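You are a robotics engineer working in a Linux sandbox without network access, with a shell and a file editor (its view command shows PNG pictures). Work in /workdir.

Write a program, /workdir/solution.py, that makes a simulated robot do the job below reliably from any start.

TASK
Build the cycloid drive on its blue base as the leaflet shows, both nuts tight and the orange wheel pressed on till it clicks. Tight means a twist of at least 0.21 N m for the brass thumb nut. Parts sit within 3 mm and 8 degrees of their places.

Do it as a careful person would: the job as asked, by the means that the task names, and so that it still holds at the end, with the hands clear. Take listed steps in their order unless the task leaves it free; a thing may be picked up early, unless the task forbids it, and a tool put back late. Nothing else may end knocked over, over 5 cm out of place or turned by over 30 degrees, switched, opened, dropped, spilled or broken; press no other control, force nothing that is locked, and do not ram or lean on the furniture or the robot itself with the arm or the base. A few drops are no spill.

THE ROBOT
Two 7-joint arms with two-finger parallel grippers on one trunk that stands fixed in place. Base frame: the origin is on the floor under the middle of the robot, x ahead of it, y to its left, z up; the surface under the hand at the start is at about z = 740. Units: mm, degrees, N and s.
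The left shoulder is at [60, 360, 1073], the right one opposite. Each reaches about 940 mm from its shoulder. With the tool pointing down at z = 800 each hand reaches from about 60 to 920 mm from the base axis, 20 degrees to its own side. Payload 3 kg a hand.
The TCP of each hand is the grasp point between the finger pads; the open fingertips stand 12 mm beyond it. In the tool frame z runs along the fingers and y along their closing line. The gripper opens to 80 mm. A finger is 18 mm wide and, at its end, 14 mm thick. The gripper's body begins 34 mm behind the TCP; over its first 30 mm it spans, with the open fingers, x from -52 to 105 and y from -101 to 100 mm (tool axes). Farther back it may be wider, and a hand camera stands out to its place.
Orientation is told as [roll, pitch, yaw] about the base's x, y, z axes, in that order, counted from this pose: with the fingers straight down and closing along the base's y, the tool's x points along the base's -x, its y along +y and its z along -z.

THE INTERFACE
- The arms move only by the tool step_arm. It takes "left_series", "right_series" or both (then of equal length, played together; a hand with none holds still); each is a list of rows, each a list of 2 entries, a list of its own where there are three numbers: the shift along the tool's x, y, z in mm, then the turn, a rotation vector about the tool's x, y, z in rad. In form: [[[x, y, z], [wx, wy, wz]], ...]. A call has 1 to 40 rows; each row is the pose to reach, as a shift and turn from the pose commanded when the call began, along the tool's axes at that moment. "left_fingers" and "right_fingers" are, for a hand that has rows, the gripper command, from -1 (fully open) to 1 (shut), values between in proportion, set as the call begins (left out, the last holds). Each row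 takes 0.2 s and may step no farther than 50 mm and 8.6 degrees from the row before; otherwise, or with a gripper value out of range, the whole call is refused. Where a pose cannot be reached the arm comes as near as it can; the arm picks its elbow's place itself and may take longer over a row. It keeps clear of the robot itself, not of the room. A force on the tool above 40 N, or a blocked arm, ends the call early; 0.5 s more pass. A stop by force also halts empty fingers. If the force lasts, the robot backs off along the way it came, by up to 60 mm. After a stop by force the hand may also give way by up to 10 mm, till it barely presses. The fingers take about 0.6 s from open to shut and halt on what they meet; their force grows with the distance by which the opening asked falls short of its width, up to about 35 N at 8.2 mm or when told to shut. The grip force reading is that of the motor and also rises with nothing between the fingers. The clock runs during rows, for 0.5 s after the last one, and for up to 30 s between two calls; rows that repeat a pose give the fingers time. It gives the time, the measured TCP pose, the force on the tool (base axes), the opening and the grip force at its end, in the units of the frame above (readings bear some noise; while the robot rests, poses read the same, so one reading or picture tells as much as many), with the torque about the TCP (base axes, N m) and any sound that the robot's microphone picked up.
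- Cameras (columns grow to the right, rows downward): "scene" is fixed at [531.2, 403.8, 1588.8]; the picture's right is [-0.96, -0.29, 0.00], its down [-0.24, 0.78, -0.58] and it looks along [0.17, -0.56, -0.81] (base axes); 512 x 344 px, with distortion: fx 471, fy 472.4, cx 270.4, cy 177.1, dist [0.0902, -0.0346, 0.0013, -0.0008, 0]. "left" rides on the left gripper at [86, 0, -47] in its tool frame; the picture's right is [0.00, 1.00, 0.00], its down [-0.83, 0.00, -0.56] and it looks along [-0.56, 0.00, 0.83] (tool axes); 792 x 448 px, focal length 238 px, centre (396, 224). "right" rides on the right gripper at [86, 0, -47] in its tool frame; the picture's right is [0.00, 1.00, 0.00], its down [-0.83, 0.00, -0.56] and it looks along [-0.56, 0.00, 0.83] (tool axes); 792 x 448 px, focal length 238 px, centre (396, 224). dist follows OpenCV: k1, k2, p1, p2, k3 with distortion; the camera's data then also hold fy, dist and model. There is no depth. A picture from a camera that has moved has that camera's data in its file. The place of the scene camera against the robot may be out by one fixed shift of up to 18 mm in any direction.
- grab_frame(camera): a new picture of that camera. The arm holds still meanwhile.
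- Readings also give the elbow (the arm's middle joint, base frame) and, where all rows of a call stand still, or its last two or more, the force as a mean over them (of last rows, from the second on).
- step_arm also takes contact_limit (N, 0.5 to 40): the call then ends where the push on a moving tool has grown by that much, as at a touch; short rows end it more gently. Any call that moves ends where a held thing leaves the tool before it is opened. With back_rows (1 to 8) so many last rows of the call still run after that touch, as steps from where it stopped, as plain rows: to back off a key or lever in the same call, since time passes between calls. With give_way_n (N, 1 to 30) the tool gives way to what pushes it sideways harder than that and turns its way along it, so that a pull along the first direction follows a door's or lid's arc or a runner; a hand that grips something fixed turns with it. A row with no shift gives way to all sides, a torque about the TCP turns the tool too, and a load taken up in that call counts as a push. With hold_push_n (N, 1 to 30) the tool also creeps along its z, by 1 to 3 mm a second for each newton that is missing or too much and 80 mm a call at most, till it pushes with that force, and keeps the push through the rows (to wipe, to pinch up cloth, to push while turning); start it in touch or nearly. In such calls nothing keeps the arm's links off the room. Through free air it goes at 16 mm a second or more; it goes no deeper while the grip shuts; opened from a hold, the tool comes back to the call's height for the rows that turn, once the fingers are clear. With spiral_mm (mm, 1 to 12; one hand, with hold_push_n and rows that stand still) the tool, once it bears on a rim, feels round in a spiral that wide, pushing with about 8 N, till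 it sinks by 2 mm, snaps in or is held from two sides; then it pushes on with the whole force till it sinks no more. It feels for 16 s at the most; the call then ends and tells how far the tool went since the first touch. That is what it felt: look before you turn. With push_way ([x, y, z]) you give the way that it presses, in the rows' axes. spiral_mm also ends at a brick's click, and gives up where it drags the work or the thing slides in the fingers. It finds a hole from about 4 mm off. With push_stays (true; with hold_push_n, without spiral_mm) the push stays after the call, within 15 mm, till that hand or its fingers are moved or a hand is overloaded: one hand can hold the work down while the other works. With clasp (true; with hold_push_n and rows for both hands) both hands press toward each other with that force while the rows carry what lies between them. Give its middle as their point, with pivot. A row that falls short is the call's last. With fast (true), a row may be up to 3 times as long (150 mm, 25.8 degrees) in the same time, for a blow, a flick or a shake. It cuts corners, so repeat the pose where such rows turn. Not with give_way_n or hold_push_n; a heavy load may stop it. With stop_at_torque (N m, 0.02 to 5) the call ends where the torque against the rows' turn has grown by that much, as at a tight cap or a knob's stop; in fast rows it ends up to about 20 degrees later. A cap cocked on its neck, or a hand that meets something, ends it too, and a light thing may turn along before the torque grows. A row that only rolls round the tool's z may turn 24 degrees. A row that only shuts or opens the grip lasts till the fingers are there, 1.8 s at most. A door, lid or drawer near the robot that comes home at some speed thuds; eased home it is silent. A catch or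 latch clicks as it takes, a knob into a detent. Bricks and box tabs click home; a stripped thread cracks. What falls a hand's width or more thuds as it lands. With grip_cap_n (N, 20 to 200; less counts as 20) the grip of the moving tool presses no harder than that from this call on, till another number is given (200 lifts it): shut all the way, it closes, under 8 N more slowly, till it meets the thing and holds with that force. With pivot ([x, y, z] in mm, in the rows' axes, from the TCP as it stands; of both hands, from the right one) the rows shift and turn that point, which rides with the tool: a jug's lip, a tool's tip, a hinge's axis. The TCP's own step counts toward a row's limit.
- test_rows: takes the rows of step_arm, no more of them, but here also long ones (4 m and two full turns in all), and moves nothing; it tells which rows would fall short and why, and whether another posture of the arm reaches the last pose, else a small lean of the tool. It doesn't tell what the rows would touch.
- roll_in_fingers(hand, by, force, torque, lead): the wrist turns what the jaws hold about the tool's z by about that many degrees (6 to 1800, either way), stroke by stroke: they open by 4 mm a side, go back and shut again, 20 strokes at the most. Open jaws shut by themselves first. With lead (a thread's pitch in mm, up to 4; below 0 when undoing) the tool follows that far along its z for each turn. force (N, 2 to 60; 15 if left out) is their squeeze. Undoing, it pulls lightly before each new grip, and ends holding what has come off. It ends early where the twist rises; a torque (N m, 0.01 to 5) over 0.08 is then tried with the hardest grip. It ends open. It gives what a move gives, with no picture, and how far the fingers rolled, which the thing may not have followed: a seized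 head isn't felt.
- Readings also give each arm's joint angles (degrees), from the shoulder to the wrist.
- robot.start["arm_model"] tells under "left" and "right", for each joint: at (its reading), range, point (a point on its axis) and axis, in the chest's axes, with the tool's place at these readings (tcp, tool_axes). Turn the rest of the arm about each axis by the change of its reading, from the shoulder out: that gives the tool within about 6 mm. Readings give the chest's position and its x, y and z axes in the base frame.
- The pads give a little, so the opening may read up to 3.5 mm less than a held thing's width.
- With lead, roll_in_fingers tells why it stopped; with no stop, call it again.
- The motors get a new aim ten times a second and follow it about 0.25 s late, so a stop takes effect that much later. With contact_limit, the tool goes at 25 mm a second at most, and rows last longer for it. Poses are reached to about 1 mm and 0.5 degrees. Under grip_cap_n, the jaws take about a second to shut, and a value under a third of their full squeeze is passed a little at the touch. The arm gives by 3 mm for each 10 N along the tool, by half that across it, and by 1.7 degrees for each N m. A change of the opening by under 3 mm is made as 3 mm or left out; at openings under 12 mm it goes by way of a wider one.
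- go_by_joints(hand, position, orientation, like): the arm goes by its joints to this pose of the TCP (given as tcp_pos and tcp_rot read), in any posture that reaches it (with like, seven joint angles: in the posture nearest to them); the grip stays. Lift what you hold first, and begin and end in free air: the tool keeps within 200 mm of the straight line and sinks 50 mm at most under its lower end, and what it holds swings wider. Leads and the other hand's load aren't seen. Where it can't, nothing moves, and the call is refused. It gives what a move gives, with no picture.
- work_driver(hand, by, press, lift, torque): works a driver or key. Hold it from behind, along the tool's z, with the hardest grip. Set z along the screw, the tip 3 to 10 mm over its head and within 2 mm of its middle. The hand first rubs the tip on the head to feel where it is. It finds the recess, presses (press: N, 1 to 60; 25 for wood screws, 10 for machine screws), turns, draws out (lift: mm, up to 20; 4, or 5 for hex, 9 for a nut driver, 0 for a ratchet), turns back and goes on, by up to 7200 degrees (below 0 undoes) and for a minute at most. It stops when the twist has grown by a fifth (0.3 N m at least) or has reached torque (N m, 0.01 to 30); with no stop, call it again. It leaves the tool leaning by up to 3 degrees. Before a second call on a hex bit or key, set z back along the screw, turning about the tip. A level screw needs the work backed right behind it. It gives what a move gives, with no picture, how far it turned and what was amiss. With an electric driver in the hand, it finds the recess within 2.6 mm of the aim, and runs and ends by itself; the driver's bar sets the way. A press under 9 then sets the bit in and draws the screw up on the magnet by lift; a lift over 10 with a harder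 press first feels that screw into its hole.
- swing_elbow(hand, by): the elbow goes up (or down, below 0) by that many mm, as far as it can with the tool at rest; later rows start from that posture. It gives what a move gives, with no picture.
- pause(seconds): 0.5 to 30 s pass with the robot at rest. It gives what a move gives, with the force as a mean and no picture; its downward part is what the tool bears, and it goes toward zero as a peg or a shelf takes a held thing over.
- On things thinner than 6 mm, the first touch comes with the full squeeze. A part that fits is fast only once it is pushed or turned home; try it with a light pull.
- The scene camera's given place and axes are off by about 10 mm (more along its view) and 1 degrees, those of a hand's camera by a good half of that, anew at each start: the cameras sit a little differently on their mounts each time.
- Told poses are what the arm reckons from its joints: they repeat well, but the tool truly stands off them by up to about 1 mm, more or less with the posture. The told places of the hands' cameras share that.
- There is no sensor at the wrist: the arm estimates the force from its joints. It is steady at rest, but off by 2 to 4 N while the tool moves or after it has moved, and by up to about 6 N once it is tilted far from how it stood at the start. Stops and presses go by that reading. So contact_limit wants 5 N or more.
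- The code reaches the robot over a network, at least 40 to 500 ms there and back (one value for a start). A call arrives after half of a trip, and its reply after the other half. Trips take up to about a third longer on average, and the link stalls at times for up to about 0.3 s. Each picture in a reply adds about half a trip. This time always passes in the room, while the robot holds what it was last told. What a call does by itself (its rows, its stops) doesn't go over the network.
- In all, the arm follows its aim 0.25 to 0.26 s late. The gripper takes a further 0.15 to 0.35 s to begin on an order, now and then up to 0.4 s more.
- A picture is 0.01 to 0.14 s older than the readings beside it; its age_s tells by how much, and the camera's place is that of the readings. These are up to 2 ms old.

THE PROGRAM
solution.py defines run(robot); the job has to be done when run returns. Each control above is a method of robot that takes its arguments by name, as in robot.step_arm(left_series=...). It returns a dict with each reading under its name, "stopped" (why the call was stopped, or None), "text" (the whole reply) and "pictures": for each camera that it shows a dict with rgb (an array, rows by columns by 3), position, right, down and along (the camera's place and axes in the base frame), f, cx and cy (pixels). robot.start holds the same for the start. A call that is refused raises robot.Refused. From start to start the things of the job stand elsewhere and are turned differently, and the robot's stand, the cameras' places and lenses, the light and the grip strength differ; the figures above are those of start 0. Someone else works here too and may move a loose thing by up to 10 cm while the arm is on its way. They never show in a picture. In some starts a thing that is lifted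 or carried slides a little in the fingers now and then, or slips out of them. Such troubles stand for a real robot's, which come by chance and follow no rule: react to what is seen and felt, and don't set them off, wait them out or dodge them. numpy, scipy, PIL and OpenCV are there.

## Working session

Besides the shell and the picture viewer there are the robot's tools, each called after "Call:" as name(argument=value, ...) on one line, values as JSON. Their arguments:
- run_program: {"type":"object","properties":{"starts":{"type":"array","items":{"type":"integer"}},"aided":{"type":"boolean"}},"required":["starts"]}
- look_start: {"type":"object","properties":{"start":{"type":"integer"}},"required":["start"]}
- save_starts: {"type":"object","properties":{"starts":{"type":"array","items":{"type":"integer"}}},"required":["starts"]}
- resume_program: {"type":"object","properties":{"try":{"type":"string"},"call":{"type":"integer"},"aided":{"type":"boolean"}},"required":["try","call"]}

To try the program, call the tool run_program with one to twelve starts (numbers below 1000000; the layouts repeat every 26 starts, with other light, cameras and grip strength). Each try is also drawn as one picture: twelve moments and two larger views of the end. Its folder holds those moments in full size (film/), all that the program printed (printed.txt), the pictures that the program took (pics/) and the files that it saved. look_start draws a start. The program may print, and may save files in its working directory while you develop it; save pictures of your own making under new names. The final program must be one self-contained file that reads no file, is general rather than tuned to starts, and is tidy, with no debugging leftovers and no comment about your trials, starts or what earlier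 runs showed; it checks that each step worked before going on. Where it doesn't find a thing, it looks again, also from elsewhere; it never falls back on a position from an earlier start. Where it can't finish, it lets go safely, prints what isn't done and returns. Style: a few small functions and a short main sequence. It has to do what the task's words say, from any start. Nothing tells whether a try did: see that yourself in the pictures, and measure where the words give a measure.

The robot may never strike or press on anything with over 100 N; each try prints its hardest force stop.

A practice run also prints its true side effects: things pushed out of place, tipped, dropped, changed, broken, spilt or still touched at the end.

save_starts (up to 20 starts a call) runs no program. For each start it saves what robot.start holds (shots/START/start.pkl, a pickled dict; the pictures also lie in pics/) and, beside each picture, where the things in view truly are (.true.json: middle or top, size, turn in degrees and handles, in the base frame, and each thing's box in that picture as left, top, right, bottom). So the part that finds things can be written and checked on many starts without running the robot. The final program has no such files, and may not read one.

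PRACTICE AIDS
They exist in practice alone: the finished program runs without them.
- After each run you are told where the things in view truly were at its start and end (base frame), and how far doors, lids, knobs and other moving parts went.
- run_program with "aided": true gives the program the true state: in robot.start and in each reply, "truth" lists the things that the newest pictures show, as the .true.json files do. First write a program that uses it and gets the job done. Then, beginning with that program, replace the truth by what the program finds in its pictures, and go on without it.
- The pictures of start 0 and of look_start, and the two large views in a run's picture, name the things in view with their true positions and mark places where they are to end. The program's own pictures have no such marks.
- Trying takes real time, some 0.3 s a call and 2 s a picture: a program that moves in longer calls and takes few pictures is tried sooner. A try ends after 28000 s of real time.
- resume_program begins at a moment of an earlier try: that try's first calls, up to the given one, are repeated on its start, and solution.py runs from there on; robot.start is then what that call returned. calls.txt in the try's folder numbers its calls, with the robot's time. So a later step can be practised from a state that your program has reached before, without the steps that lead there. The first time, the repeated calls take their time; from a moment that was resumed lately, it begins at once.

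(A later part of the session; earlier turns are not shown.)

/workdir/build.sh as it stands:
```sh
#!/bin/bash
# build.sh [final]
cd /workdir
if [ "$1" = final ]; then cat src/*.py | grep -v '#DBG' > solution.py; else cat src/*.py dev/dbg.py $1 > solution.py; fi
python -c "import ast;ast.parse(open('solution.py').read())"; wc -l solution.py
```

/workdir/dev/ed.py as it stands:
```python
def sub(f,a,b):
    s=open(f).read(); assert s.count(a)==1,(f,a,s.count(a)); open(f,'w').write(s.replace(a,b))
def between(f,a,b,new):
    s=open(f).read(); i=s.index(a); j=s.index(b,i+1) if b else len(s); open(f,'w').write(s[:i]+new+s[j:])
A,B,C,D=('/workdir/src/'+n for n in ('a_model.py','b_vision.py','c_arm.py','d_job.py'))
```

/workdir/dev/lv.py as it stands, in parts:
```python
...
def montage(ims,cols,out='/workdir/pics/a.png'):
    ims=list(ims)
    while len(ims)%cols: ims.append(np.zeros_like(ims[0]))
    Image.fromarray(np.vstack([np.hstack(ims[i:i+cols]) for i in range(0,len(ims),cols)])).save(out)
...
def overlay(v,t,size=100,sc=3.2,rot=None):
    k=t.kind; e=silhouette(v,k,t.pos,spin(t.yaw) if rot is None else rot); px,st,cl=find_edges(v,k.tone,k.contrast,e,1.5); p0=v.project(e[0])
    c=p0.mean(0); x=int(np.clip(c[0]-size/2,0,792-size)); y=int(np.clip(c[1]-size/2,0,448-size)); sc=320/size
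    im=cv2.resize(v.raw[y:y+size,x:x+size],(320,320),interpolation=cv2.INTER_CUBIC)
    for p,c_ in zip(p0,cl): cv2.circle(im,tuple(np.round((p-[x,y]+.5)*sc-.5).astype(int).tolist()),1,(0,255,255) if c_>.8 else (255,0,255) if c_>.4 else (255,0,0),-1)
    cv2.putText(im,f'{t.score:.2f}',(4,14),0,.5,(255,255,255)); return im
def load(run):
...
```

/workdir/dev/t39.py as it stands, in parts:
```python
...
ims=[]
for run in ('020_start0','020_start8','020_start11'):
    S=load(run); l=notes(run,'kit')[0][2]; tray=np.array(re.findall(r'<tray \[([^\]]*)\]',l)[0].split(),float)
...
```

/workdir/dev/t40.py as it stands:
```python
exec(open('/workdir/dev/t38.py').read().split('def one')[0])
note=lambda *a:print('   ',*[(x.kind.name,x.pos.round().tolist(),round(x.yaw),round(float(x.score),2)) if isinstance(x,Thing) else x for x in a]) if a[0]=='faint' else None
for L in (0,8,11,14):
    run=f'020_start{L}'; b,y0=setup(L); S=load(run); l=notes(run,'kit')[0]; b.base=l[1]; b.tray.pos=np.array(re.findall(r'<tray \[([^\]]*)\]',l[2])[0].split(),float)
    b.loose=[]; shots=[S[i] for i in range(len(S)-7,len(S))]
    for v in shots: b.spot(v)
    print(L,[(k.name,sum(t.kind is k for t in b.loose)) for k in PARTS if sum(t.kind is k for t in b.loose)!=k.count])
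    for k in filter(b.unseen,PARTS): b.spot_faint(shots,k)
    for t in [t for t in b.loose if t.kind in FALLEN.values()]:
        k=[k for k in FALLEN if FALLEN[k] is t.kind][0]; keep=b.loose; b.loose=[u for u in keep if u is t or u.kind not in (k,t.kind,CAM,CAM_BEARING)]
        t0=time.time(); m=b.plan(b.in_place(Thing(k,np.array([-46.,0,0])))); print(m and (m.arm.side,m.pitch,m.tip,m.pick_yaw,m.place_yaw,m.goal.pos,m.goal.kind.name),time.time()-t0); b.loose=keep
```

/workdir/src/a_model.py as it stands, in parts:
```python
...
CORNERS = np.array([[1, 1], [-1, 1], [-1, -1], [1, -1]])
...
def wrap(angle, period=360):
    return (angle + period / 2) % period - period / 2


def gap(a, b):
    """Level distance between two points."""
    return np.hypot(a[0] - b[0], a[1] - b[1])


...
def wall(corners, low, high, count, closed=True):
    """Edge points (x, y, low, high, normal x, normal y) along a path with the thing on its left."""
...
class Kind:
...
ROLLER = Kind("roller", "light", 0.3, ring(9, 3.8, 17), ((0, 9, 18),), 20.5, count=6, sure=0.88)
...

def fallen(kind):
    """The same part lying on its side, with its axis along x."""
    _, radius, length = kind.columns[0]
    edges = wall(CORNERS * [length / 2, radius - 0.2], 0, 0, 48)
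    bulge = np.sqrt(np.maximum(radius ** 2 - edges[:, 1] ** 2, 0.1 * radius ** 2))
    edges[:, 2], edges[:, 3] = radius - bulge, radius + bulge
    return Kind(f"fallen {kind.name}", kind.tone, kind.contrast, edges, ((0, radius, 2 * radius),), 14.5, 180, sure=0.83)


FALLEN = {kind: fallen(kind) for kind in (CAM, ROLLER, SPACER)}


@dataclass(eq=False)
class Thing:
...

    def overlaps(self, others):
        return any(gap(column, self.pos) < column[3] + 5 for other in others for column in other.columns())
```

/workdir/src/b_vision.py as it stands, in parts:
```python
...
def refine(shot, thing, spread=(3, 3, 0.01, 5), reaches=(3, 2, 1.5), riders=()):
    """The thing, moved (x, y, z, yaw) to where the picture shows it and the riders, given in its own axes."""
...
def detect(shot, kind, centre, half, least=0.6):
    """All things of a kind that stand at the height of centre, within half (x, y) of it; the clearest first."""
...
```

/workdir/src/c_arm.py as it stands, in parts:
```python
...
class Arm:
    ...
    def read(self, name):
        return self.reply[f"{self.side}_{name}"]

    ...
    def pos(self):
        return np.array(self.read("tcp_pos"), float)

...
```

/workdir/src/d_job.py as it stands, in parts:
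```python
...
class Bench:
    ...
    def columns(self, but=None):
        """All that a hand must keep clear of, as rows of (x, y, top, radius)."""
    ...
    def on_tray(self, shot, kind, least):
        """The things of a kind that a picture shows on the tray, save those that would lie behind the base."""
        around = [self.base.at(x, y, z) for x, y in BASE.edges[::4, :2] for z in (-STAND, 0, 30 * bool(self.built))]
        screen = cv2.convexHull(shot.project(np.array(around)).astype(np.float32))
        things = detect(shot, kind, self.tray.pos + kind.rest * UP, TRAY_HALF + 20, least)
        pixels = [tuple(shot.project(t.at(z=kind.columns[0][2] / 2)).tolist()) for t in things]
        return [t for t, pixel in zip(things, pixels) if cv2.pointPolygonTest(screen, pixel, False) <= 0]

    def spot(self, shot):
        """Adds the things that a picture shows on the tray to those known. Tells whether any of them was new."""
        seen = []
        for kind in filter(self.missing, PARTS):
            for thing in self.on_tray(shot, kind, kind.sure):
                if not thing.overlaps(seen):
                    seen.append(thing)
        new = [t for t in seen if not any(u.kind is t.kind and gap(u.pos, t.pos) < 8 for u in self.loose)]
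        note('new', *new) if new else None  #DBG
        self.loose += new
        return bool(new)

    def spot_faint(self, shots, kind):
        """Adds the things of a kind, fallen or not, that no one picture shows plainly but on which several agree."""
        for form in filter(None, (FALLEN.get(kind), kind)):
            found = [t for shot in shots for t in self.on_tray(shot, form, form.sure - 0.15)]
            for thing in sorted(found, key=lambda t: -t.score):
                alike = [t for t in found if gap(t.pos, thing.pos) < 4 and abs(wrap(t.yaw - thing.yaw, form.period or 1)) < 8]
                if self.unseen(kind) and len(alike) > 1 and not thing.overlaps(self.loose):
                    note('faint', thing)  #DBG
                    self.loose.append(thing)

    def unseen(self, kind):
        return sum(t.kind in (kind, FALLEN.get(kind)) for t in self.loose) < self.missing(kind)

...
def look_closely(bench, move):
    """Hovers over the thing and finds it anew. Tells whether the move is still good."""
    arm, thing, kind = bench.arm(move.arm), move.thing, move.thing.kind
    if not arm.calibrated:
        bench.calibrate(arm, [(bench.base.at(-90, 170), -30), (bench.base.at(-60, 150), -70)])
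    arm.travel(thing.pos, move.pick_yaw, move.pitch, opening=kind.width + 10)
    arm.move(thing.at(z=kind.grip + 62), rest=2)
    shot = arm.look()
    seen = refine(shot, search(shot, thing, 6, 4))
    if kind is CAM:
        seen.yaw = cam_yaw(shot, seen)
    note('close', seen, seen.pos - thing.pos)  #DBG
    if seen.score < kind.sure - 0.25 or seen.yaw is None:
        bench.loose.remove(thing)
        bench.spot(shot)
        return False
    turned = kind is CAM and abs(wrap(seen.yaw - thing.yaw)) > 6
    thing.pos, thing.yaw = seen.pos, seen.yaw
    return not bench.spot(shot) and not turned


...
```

Call:
run_program(starts=[0,7,8,11], aided=true)

```text
start 0: the program ran to its end; ended at 267 s after 132 calls; force stops 0; side effects: none; picture: runs/023_start0/film.png
truly, at the start (base frame, mm): ring roller middle [845.0, 115.0, 755.0], turned -90.0 degrees; ring roller middle [845.0, 63.0, 755.0], turned -90.0 degrees; ring roller middle [845.0, 11.0, 755.0], turned -90.0 degrees; ring roller middle [793.0, 115.0, 755.0], turned -90.0 degrees; ring roller middle [793.0, 63.0, 755.0], turned -90.0 degrees; ring roller middle [793.0, 11.0, 755.0], turned -90.0 degrees; bridge spacer middle [735.0, 115.0, 759.0], turned -90.0 degrees; bridge spacer middle [735.0, 63.0, 759.0], turned -90.0 degrees; eccentric cam middle [735.0, 11.0, 755.0], turned -90.0 degrees; cam bearing middle [635.0, 110.0, 754.0], turned 180.0 degrees; lobed disc middle [841.0, -285.0, 755.0], turned -63.0 degrees; output hub middle [734.0, -258.0, 771.0], turned 2.0 degrees; bearing bridge middle [640.0, -125.0, 760.0], turned -90.0 degrees; top bearing middle [600.0, -241.0, 751.0], turned 93.0 degrees; brass thumb nut middle [630.0, 50.0, 753.0], turned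 180.0 degrees; brass thumb nut middle [670.0, 0.0, 753.0], turned 180.0 degrees
truly, at the end (base frame, mm): ring roller middle [845.0, 115.0, 755.0], turned -90.0 degrees; ring roller middle [845.0, 63.0, 755.0], turned -90.0 degrees; ring roller middle [845.0, 11.0, 755.0], turned -90.0 degrees; ring roller middle [793.0, 115.0, 755.0], turned -90.0 degrees; ring roller middle [793.0, 63.0, 755.0], turned -90.0 degrees; ring roller middle [719.0, -28.0, 755.0], turned 99.0 degrees; bridge spacer middle [735.0, 115.0, 759.0], turned -90.0 degrees; bridge spacer middle [711.0, 50.0, 759.0], turned -34.0 degrees; eccentric cam middle [742.0, 1.0, 755.0], turned -140.0 degrees; cam bearing middle [635.0, 110.0, 754.0], turned 180.0 degrees; lobed disc middle [841.0, -285.0, 755.0], turned -63.0 degrees; output hub middle [734.0, -258.0, 771.0], turned 2.0 degrees; bearing bridge middle [640.0, -125.0, 760.0], turned -90.0 degrees; top bearing middle [600.0, -241.0, 751.0], turned 93.0 degrees; brass thumb nut middle [630.0, 50.0, 753.0], turned 180.0 degrees; brass thumb nut middle [670.0, 0.0, 753.0], turned 180.0 degrees
The drive is built.

start 7: the program ran to its end; ended at 407 s after 160 calls; force stops 0; side effects: none; picture: runs/023_start7/film.png
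truly, at the start (base frame, mm): ring roller middle [845.0, 165.0, 755.0], turned -90.0 degrees; ring roller middle [845.0, 113.0, 755.0], turned -90.0 degrees; ring roller middle [845.0, 61.0, 755.0], turned -90.0 degrees; ring roller middle [793.0, 165.0, 755.0], turned -90.0 degrees; ring roller middle [793.0, 113.0, 755.0], turned -90.0 degrees; ring roller middle [793.0, 61.0, 755.0], turned -90.0 degrees; bridge spacer middle [735.0, 165.0, 759.0], turned -90.0 degrees; bridge spacer middle [735.0, 113.0, 759.0], turned -90.0 degrees; eccentric cam middle [735.0, 61.0, 755.0], turned -90.0 degrees; cam bearing middle [635.0, 160.0, 754.0], turned 180.0 degrees; lobed disc middle [818.0, -276.0, 755.0], turned -75.0 degrees; output hub middle [717.0, -275.0, 771.0], turned -90.0 degrees; bearing bridge middle [640.0, -75.0, 760.0], turned -90.0 degrees; top bearing middle [729.0, -192.0, 751.0], turned 75.0 degrees; brass thumb nut middle [630.0, 100.0, 753.0], turned 180.0 degrees; brass thumb nut middle [670.0, 50.0, 753.0], turned 180.0 degrees
truly, at the end (base frame, mm): ring roller middle [845.0, 165.0, 755.0], turned -90.0 degrees; ring roller middle [845.0, 113.0, 755.0], turned -90.0 degrees; ring roller middle [845.0, 61.0, 755.0], turned -90.0 degrees; ring roller middle [793.0, 165.0, 755.0], turned -90.0 degrees; ring roller middle [793.0, 113.0, 755.0], turned -90.0 degrees; ring roller middle [726.0, 25.0, 755.0], turned 0.0 degrees; bridge spacer middle [735.0, 165.0, 759.0], turned -90.0 degrees; bridge spacer middle [607.0, 51.0, 759.0], turned -77.0 degrees; eccentric cam middle [710.0, 16.0, 756.0], turned 31.0 degrees; cam bearing middle [635.0, 160.0, 754.0], turned 180.0 degrees; lobed disc middle [818.0, -276.0, 755.0], turned -75.0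 degrees; output hub middle [717.0, -275.0, 771.0], turned -90.0 degrees; bearing bridge middle [640.0, -75.0, 760.0], turned -90.0 degrees; top bearing middle [729.0, -192.0, 751.0], turned 75.0 degrees; brass thumb nut middle [630.0, 100.0, 753.0], turned 180.0 degrees; brass thumb nut middle [670.0, 50.0, 753.0], turned 180.0 degrees
The drive is built.

start 8: the program ran to its end; ended at 448 s after 210 calls; force stops 0; side effects: none; picture: runs/023_start8/film.png
truly, at the start (base frame, mm): ring roller middle [845.0, -35.0, 755.0], turned -90.0 degrees; ring roller middle [845.0, -87.0, 755.0], turned -90.0 degrees; ring roller middle [845.0, -139.0, 755.0], turned -90.0 degrees; ring roller middle [793.0, -35.0, 755.0], turned -90.0 degrees; ring roller middle [793.0, -87.0, 755.0], turned -90.0 degrees; ring roller middle [793.0, -139.0, 755.0], turned -90.0 degrees; bridge spacer middle [735.0, -35.0, 759.0], turned -90.0 degrees; bridge spacer middle [735.0, -87.0, 759.0], turned -90.0 degrees; eccentric cam middle [735.0, -139.0, 755.0], turned -90.0 degrees; cam bearing middle [635.0, -40.0, 754.0], turned 180.0 degrees; lobed disc middle [850.0, -462.0, 755.0], turned 130.0 degrees; output hub middle [717.0, -475.0, 771.0], turned -90.0 degrees; bearing bridge middle [640.0, -275.0, 760.0], turned -90.0 degrees; top bearing middle [717.0, -397.0, 751.0], turned -117.0 degrees; brass thumb nut middle [630.0, -100.0, 753.0], turned 180.0 degrees; brass thumb nut middle [670.0, -150.0, 753.0], turned 180.0 degrees
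truly, at the end (base frame, mm): ring roller middle [845.0, -35.0, 755.0], turned -90.0 degrees; ring roller middle [845.0, -87.0, 755.0], turned -90.0 degrees; ring roller middle [845.0, -139.0, 755.0], turned -90.0 degrees; ring roller middle [793.0, -35.0, 755.0], turned -90.0 degrees; ring roller middle [793.0, -87.0, 755.0], turned -90.0 degrees; ring roller middle [798.0, -133.0, 755.0], turned 72.0 degrees; bridge spacer middle [735.0, -35.0, 759.0], turned -90.0 degrees; bridge spacer middle [745.0, -77.0, 754.0], turned -26.0 degrees; eccentric cam middle [744.0, -151.0, 756.0], turned 37.0 degrees; cam bearing middle [635.0, -40.0, 754.0], turned 180.0 degrees; lobed disc middle [850.0, -462.0, 755.0], turned 130.0 degrees; output hub middle [717.0, -475.0, 771.0], turned -90.0 degrees; bearing bridge middle [640.0, -275.0, 760.0], turned -90.0 degrees; top bearing middle [717.0, -397.0, 751.0], turned -117.0 degrees; brass thumb nut middle [630.0, -100.0, 753.0], turned 180.0 degrees; brass thumb nut middle [670.0, -150.0, 753.0], turned 180.0 degrees
The drive is built.

start 11: the program ran to its end; ended at 329 s after 148 calls; force stops 0; side effects: none; picture: runs/023_start11/film.png
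truly, at the start (base frame, mm): ring roller middle [845.0, 65.0, 755.0], turned -90.0 degrees; ring roller middle [845.0, 13.0, 755.0], turned -90.0 degrees; ring roller middle [845.0, -39.0, 755.0], turned -90.0 degrees; ring roller middle [793.0, 65.0, 755.0], turned -90.0 degrees; ring roller middle [793.0, 13.0, 755.0], turned -90.0 degrees; ring roller middle [793.0, -39.0, 755.0], turned -90.0 degrees; bridge spacer middle [735.0, 65.0, 759.0], turned -90.0 degrees; bridge spacer middle [735.0, 13.0, 759.0], turned -90.0 degrees; eccentric cam middle [735.0, -39.0, 755.0], turned -90.0 degrees; cam bearing middle [635.0, 60.0, 754.0], turned 180.0 degrees; lobed disc middle [818.0, -376.0, 755.0], turned -75.0 degrees; output hub middle [717.0, -375.0, 771.0], turned -90.0 degrees; bearing bridge middle [640.0, -175.0, 760.0], turned -90.0 degrees; top bearing middle [643.0, -331.0, 751.0], turned 64.0 degrees; brass thumb nut middle [630.0, 0.0, 753.0], turned 180.0 degrees; brass thumb nut middle [670.0, -50.0, 753.0], turned 180.0 degrees
truly, at the end (base frame, mm): ring roller middle [845.0, 65.0, 755.0], turned -90.0 degrees; ring roller middle [845.0, 13.0, 755.0], turned -90.0 degrees; ring roller middle [845.0, -39.0, 755.0], turned -90.0 degrees; ring roller middle [793.0, 65.0, 755.0], turned -90.0 degrees; ring roller middle [793.0, 13.0, 755.0], turned -90.0 degrees; ring roller middle [745.0, 0.0, 755.0], turned -61.0 degrees; bridge spacer middle [735.0, 65.0, 759.0], turned -90.0 degrees; bridge spacer middle [712.0, 34.0, 759.0], turned 45.0 degrees; eccentric cam middle [742.0, -48.0, 755.0], turned -144.0 degrees; cam bearing middle [635.0, 60.0, 754.0], turned 180.0 degrees; lobed disc middle [818.0, -376.0, 755.0], turned -75.0 degrees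; output hub middle [717.0, -375.0, 771.0], turned -90.0 degrees; bearing bridge middle [640.0, -175.0, 760.0], turned -90.0 degrees; top bearing middle [643.0, -331.0, 751.0], turned 64.0 degrees; brass thumb nut middle [630.0, 0.0, 753.0], turned 180.0 degrees; brass thumb nut middle [670.0, -50.0, 753.0], turned 180.0 degrees
The drive is built.
```

```bash
cd /workdir; for r in 0 7 8 11; do echo == $r; grep -E "STATE|# plan|faint|SLIPPED|close <fallen|out of reach|stopped.*40|left the tool" runs/023_start$r/log.txt | sed 's/ 74[56]\.[0-9 ]*\]/]/g' | cut -c1-150; done; grep -h " take " runs/023_*/log.txt | awk '{printf "%s ",$(NF-1)}'
```

```text
== 0
# faint <fallen cam [743.43  -1.82] -54.9 s0.96>
# STATE cam [([743.0, -1.0, 756.0], 90, 38.0)]
# plan right <fallen cam [743.43  -1.82] -54.9 s0.96> [740.83   2.26] 28 -48.00 128.00 41.62 0 -72
# close <fallen cam [743.25  -2.14] -48.0 s0.73> [-0.18 -0.32 -0.  ]
# STATE cam []
# faint <fallen spacer [708.86  61.73] -95.8 s0.99>
# STATE spacer [([708.0, 63.0, 754.0], 90, 173.0)]
# plan left <fallen spacer [708.86  61.73] -95.8 s0.99> [706.67  48.14] -44 -92.00 20.00 54.81 0 72
# close <fallen spacer [708.61  63.68] -96.6 s0.80> [-0.24  1.95 -0.  ]
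# STATE spacer []
# STATE roller [([719.0, -28.0, 755.0], 90, 99.0)]
== 7
# faint <fallen cam [710.76  15.87] -56.3 s0.94>
# STATE cam [([711.0, 16.0, 756.0], 90, 30.0)]
# plan right <fallen cam [710.76  15.87] -56.3 s0.94> [692.13   4.55] 28 -68.00 152.00 48.44 0 -72
# close <fallen cam [710.39  16.55] -56.5 s0.67> [-0.37  0.68 -0.  ]
# faint <fallen cam [710.82  15.9 ] -57.1 s0.94>
# STATE cam [([711.0, 16.0, 756.0], 90, 30.0)]
# plan right <fallen cam [710.82  15.9 ] -57.1 s0.94> [692.13   4.55] 28 -68.00 156.00 47.31 0 -72
# close <fallen cam [710.68  16.42] -56.9 s0.67> [-0.14  0.51 -0.  ]
# faint <fallen cam [710.78  16.09] -56.9 s0.92>
# STATE cam [([711.0, 16.0, 756.0], 90, 30.0)]
# plan right <fallen cam [710.78  16.09] -56.9 s0.92> [692.13   4.55] 28 -68.00 152.00 48.08 0 -72
# close <fallen cam [710.53  16.27] -57.3 s0.79> [-0.26  0.18 -0.  ]
# faint <fallen cam [711.09  15.79] -56.1 s0.90>
# STATE cam [([711.0, 16.0, 756.0], 90, 30.0)]
# plan right <fallen cam [711.09  15.79] -56.1 s0.90> [692.13   4.55] 28 -68.00 152.00 45.61 0 -72
# close <fallen cam [710.88  16.51] -59.9 s0.64> [-0.2   0.72 -0.  ]
# faint <fallen spacer [602.68  58.62] -44.6 s0.94>
# STATE spacer [([603.0, 59.0, 754.0], 90, -135.0)]
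# plan right <fallen spacer [602.68  58.62] -44.6 s0.94> [609.93  50.18] -44 148.00 172.00 68.50 0 72
# close <fallen spacer [603.32  59.83] -45.5 s0.75> [ 0.64  1.21 -0.  ]
# STATE spacer [([607.0, 51.0, 759.0], 180, -77.0)]
# STATE roller [([726.0, 25.0, 755.0], 180, 0.0)]
== 8
# faint <fallen cam [ 743.77 -151.02 ] -56.7 s0.91>
# STATE cam [([744.0, -151.0, 756.0], 90, 37.0)]
# plan right <fallen cam [ 743.77 -151.02 ] -56.7 s0.91> [ 741.27 -147.27 ] 28 -48.00 128.00 41.06 0 -72
# close <fallen cam [ 744.47 -150.65 ] -52.5 s0.68> [ 0.7   0.37 -0.  ]
# faint <fallen cam [ 745.12 -150.2  ] -54.2 s0.86>
# STATE cam [([744.0, -151.0, 756.0], 90, 37.0)]
# plan right <fallen cam [ 745.12 -150.2  ] -54.2 s0.86> [ 741.27 -147.27 ] 28 -48.00 128.00 41.05 0 -72
# close <fallen cam [ 744.45 -150.43 ] -52.6 s0.81> [-0.67 -0.22 -0.  ]
# faint <fallen cam [ 744.45 -150.44 ] -55.4 s0.95>
# STATE cam [([744.0, -151.0, 756.0], 90, 37.0)]
# plan right <fallen cam [ 744.45 -150.44 ] -55.4 s0.95> [ 741.27 -147.27 ] 28 -48.00 128.00 41.00 0 -72
# close <fallen cam [ 744.75 -150.78 ] -52.0 s0.79> [ 0.3  -0.35 -0.  ]
# faint <fallen cam [ 744.42 -150.68 ] -55.8 s0.95>
# STATE cam [([744.0, -151.0, 756.0], 90, 37.0)]
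# plan right <fallen cam [ 744.42 -150.68 ] -55.8 s0.95> [ 741.27 -147.27 ] 28 -48.00 128.00 41.17 0 -72
# close <fallen cam [ 744.53 -150.41 ] -52.6 s0.81> [ 0.11  0.26 -0.  ]
# faint <fallen spacer [745.99 -75.51] 63.7 s0.96>
# STATE spacer [([745.0, -77.0, 754.0], 90, -26.0)]
# plan right <fallen spacer [745.99 -75.51] 63.7 s0.96> [739.29 -85.27] 28 72.00 -72.00 35.72 0 -72
# close <fallen spacer [745.9  -77.36] 64.1 s0.46> [-0.1  -1.85 -0.  ]
# faint <fallen spacer [745.64 -76.22] 64.7 s0.95>
# STATE spacer [([745.0, -77.0, 754.0], 90, -26.0)]
# plan right <fallen spacer [745.64 -76.22] 64.7 s0.95> [739.29 -85.27] 28 72.00 -72.00 35.72 0 -72
# close <fallen spacer [745.78 -76.86] 64.2 s0.48> [ 0.14 -0.64 -0.  ]
# faint <fallen spacer [745.65 -76.59] 63.6 s0.95>
# STATE spacer [([745.0, -77.0, 754.0], 90, -26.0)]
# plan right <fallen spacer [745.65 -76.59] 63.6 s0.95> [739.29 -85.27] 28 72.00 -72.00 35.72 0 -72
# close <fallen spacer [745.75 -77.19] 63.8 s0.45> [ 0.1 -0.6 -0. ]
# faint <fallen spacer [745.8  -76.53] 65.3 s0.99>
# STATE spacer [([745.0, -77.0, 754.0], 90, -26.0)]
# plan right <fallen spacer [745.8  -76.53] 65.3 s0.99> [739.29 -85.27] 28 72.00 -72.00 35.72 0 -72
# close <fallen spacer [745.69 -77.31] 63.9 s0.46> [-0.11 -0.79 -0.  ]
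# STATE roller [([798.0, -133.0, 755.0], 90, 72.0)]
== 11
# faint <fallen cam [745.7  -48.77] -51.6 s0.95>
# STATE cam [([746.0, -49.0, 756.0], 90, 42.0)]
# plan right <fallen cam [745.7  -48.77] -51.6 s0.95> [741.08 -46.17] 28 -44.00 128.00 41.52 0 -72
# close <fallen cam [745.13 -47.61] -47.9 s0.67> [-0.57  1.16 -0.  ]
# STATE cam []
# faint <fallen spacer [716.36  27.69] -92.9 s0.99>
# STATE spacer [([717.0, 28.0, 754.0], 90, -3.0)]
# plan left <fallen spacer [716.36  27.69] -92.9 s0.99> [707.03  31.81] -44 -104.00 28.00 58.28 0 72
# close <fallen spacer [716.95  29.17] -92.3 s0.95> [ 0.59  1.48 -0.  ]
# STATE spacer []
# faint <fallen roller [745.78  10.74] 74.9 s0.73>
# STATE roller [([746.0, 9.0, 755.0], 90, 164.0)]
# plan right <fallen roller [745.78  10.74] 74.9 s0.73> [740.05   0.83] 28 64.00 164.00 47.81 0 -72
# close <fallen roller [746.23  10.48] 72.3 s0.61> [ 0.45 -0.27 -0.  ]
# STATE roller []
19.2 19.2 15.2 14.9 17.1 19.2 19.2 14.7 15.0 16.8 16.8 19.2 15.0 15.0 16.6 19.3 14.7 17.0 
```

```bash
cd /workdir; cat > dev/t42.py <<'E'
exec(open('/workdir/dev/lv.py').read())
ims=[]
for run,p,yaw in (('023_start0',(719,-28),9),('023_start8',(798,-133),-18)):
    S=load(run); print([d['tag'] for d in S.S[-9:]])
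    for i in range(len(S)-7,len(S)):
        v=S[i]; t=Thing(FALLEN[ROLLER],np.array([*p,746.]),yaw); r=refine(v,t); d=[x for x in detect(v,t.kind,t.pos,(30,30),.4)]
        print(run,i,S.S[i]['tag'],round(float(r.score),2),[(x.pos[:2].round().tolist(),round(x.yaw),round(float(x.score),2)) for x in d],[(x.pos[:2].round().tolist(),round(float(x.score),2)) for x in detect(v,ROLLER,t.pos,(30,30),.6)])
        ims.append(overlay(v,r,60)[::2,::2])
montage(ims,7)
E
python dev/t42.py; grep "# new" runs/023_start0/log.txt | tail -3 | cut -c1-700
```

```text
['survey', 'look_closely', 'survey', 'survey', 'survey', 'survey', 'survey', 'survey', 'survey']
023_start0 32 survey 0.52 [] []
023_start0 33 survey 0.7 [([718.0, -29.0], 7, 0.7)] []
023_start0 34 survey 0.46 [] []
023_start0 35 survey 0.1 [([695.0, -14.0], -77, 0.41)] []
023_start0 36 survey 0.62 [([720.0, -28.0], 9, 0.63), ([752.0, -51.0], 2, 0.61)] []
023_start0 37 survey 0.4 [([689.0, -52.0], 50, 0.47)] []
023_start0 38 survey 0.63 [([715.0, -29.0], -79, 0.7), ([745.0, -51.0], -90, 0.54)] []
['look_closely', 'look_closely', 'survey', 'survey', 'survey', 'survey', 'survey', 'survey', 'survey']
023_start8 74 survey 0.6 [] []
023_start8 75 survey 0.64 [([797.0, -133.0], -19, 0.64)] [([784.0, -130.0], 0.64)]
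023_start8 76 survey 0.21 [([769.0, -158.0], -57, 0.49)] []
023_start8 77 survey 0.4 [([820.0, -116.0], -52, 0.45), ([763.0, -124.0], 30, 0.44)] []
023_start8 78 survey 0.71 [([797.0, -133.0], -17, 0.71)] []
023_start8 79 survey 0.54 [] []
023_start8 80 survey 0.72 [([797.0, -133.0], 74, 0.75)] []
# new <nut [631.43  48.44 745.32] 0.0 s1.00> <cam bearing [635.61 107.86 745.32] 0.0 s1.00> <roller [846.12   9.57 745.32] 0.0 s1.00> <spacer [711.38  48.47 745.32] 0.0 s1.00> <spacer [735.17 113.14 745.32] 0.0 s1.00>
# new <bridge [ 639.81 -126.58  755.32] -89.9 s0.96> <lobed disc [ 843.34 -285.28  745.32] -9.5 s1.00> <hub [ 733.58 -259.59  745.32] 0.0 s1.00> <wheel [ 635.   -382.79  745.32] 0.0 s0.88> <top bearing [ 600.1  -243.    745.32] 0.0 s1.00> <nut [669.21  -1.47 745.32] 0.0 s0.98> <roller [845.31 115.87 745.32] 0.0 s1.00> <roller [845.12  63.42 745.32] 0.0 s1.00> <roller [792.7  115.26 745.32] 0.0 s1.00> <roller [792.76  62.84 745.32] 0.0 s1.00> <spacer [710.06  48.5  745.32] 0.0 s1.00>
# new <cam [743.35  -0.28 745.32] 0.0 s0.98> <nut [631.22  48.32 745.32] 0.0 s0.96> <cam bearing [635.66 108.02 745.32] 0.0 s1.00> <roller [845.88   9.7  745.32] 0.0 s1.00> <spacer [735.16 113.19 745.32] 0.0 s1.00>
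```

View /workdir/pics/a.png

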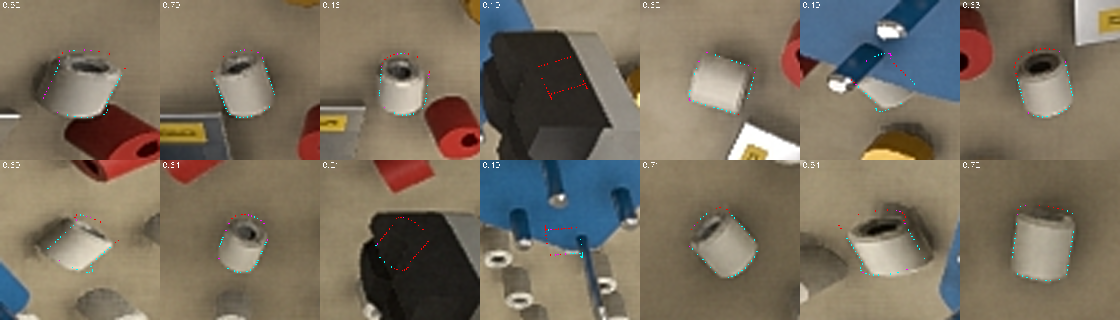

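```bash
cd /workdir; cat > dev/t42.py <<'E'
exec(open('/workdir/dev/lv.py').read())
K=FALLEN[ROLLER]; e=K.edges.copy(); end=abs(e[:,4])>.5; e[end,2]=e[end,3]; e[end,0]*=8.3/9; K2=replace(K,edges=e); K3=replace(K2,contrast=.2); K4=replace(K,contrast=.2)
for run,p,yaw in (('023_start0',(719,-28),9),('023_start8',(798,-133),-18),('020_start0',(802,20),-73),('020_start8',(780,-73),-59),('020_start8',(786,-101),35),('020_start11',(795,-35),89)):
    S=load(run); V=[S[i] for i in range(len(S)-7,len(S))]; print(run)
    for k in (K,K4,K2,K3):
        out=[]
        for v in V:
            d=[x for x in detect(v,k,np.array([*p,746.]),(30,30),.5) if gap(x.pos,p)<4]
            out.append(f'{d[0].score:.2f}/{wrap(d[0].yaw-yaw,180):3.0f}' if d else '   -    ')
        print('  ',' '.join(out))
E
python dev/t42.py
```

```text
023_start0
      -     0.70/ -2    -        -     0.63/ -0    -     0.70/-88
      -     0.72/ -2    -        -     0.68/ -0    -     0.70/-88
   0.57/  1 0.78/ -0 0.62/ -4    -     0.87/  0    -     0.69/ -0
      -     0.79/ -1 0.67/ -4    -     0.93/  0    -     0.74/ -1
023_start8
      -     0.64/ -1    -        -     0.71/  1    -     0.75/-88
      -     0.66/ -3    -        -     0.73/  0    -     0.81/-89
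      -     0.84/ -3    -        -     0.82/ -1    -     0.81/-89
      -     0.87/ -3    -        -     0.84/ -1    -     0.87/  2
020_start0
      -     0.84/ -3    -        -     0.69/ -0    -     0.68/ -1
      -     0.90/ -3    -        -     0.72/  3    -     0.69/ -2
   0.56/ -2 0.80/  4    -        -     0.84/  2    -     0.79/ 85
   0.66/ -4 0.80/  4    -        -     0.91/  1    -     0.77/ 84
020_start8
      -     0.83/ -3 0.78/  4    -     0.85/  0    -     0.68/  1
      -     0.86/ -2 0.75/  3    -     0.85/  0    -     0.73/  1
   0.60/-63 0.87/  2 0.85/ -1    -     0.92/  2    -     0.80/ -0
   0.69/-65 0.93/  2 0.89/ -1    -     0.97/  2    -     0.86/ -1
020_start8
      -        -        -        -     0.89/  0    -        -    
      -        -        -        -     0.91/  0    -     0.75/ -2
   0.68/  2 0.81/ -0    -        -     0.94/ -3    -     0.90/  1
   0.72/ -2 0.84/ -0    -        -     0.96/ -3    -     0.91/  1
020_start11
      -     0.84/ -1    -        -     0.69/  1    -     0.96/  0
      -     0.86/  0    -        -     0.70/  1    -     0.94/  0
   0.66/ -2 0.88/  1    -        -     0.81/  3 0.65/ -4 0.98/  0
   0.72/ -3 0.94/  1    -        -     0.83/  3 0.68/ -2 0.90/ -0
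```

```bash
cd /workdir; cat > dev/e1.py <<'E'
exec(open('dev/ed.py').read())
between(A,"def fallen(kind):","FALLEN = ",'''def fallen(kind):
    """The same part lying on its side, with its axis along x. Of a bright one only the lit back counts."""
    _, radius, length = kind.columns[0]
    bright = kind.tone == "light"
    edges = wall(CORNERS * [length / 2 - 0.7 * bright, radius - 0.2], 0, 0, 48)
    bulge = np.sqrt(np.maximum(radius ** 2 - edges[:, 1] ** 2, 0.1 * radius ** 2))
    edges[:, 2], edges[:, 3] = radius + np.where(bright & (abs(edges[:, 4]) > 0.5), bulge, -bulge), radius + bulge
    return Kind(f"fallen {kind.name}", kind.tone, 0.8 * kind.contrast, edges, ((0, radius, 2 * radius),),
                14.5, period=180, sure=0.85)


''')
between(D,"            for thing in sorted(found, key=lambda t: -t.score):\n                alike","    def unseen(",'''            support = {t: sum(u.score for u in found if t.matches(u)) for t in found}
            for thing in sorted(found, key=lambda t: (-support[t], -t.score)):
                if self.unseen(kind) and support[thing] > form.sure and not thing.overlaps(self.loose):
                    note('faint', thing, support[thing])  #DBG
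                    self.loose.append(thing)

''')
sub(A,'''    def overlaps(''','''    def matches(self, other):
        return gap(self.pos, other.pos) < 4 and abs(wrap(self.yaw - other.yaw, self.kind.period or 1)) < 8

    def overlaps(''')
sub(D,"        seen = []\n","        seen = [t for t in self.loose if t.kind in FALLEN.values()]\n")
sub(D,"if seen.score < kind.sure - 0.25 or","if seen.score < 0.4 or")
sub(D,"""        return [t for t, pixel in zip(things, pixels) if cv2.pointPolygonTest(screen, pixel, False) <= 0]
""","""        return [t for t, pixel in zip(things, pixels) if cv2.pointPolygonTest(screen, pixel, False) <= 0]
""")
E
python dev/e1.py; sed -i "s/for L in (0,8,11,14):/for R_,L in (('020',0),('020',8),('020',11),('020',14),('023',0),('023',8)):/; s/020_start{L}/{R_}_start{L}/" dev/t40.py; python dev/t40.py
```

```text
0 [('hub', 0), ('roller', 5), ('spacer', 1)]
    faint ('hub', [752.0, -202.0, 745.0], 0, 0.58) 1.0849912
    faint ('fallen roller', [802.0, 19.0, 745.0], -76, 0.98) 2.6711862
    faint ('fallen spacer', [763.0, 20.0, 745.0], 47, 0.97) 4.2680016
('left', 28, -72, np.float64(-76.0), np.float64(72.0), array([740.  , -14.39, 745.32]), 'roller') 0.16504216194152832
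('left', 0, 0, np.float64(48.0), np.float64(-16.0), array([739.  ,   0.61, 745.32]), 'fallen spacer') 0.3935112953186035
8 [('roller', 4)]
    faint ('fallen roller', [783.0, -72.0, 746.0], -61, 0.87) 4.3038683
    faint ('fallen roller', [786.0, -101.0, 746.0], 32, 0.98) 3.4710693
('right', -44, 72, np.float64(-72.0), np.float64(60.0), array([772.31, -68.44, 746.09]), 'roller') 2.4025440216064453
('right', 32, -72, np.float64(44.0), np.float64(112.0), array([ 788.31, -116.44,  746.09]), 'roller') 0.11605215072631836
11 [('roller', 5)]
    faint ('fallen roller', [795.0, -35.0, 746.0], -91, 0.98) 4.204577
('left', 28, -72, np.float64(-80.0), np.float64(-208.0), array([755.97, -47.08, 745.77]), 'roller') 0.15709424018859863
14 []
0 [('roller', 5)]
    faint ('fallen roller', [719.0, -29.0, 745.0], 10, 0.92) 2.4458175
('right', 28, -72, np.float64(-4.0), np.float64(188.0), array([724.29, -30.76, 745.32]), 'roller') 2.8337714672088623
8 [('cam', 0), ('roller', 5), ('spacer', 1)]
    faint ('fallen cam', [744.0, -151.0, 746.0], -50, 0.95) 2.8153415
    faint ('fallen roller', [797.0, -133.0, 746.0], -20, 0.97) 2.6896136
    faint ('fallen spacer', [746.0, -76.0, 746.0], 64, 0.99) 5.5087447
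('right', 28, -72, np.float64(-48.0), np.float64(112.0), array([ 741.24, -147.27,  745.96]), 'cam') 3.6027653217315674
('right', -44, 72, np.float64(156.0), np.float64(-24.0), array([ 788.24, -132.27,  745.96]), 'roller') 2.184671401977539
('right', 28, -72, np.float64(68.0), np.float64(-60.0), array([739.24, -69.27, 745.96]), 'spacer') 0.11593747138977051
```

```bash
cd /workdir; ./build.sh
```

```text
1165 solution.py
```

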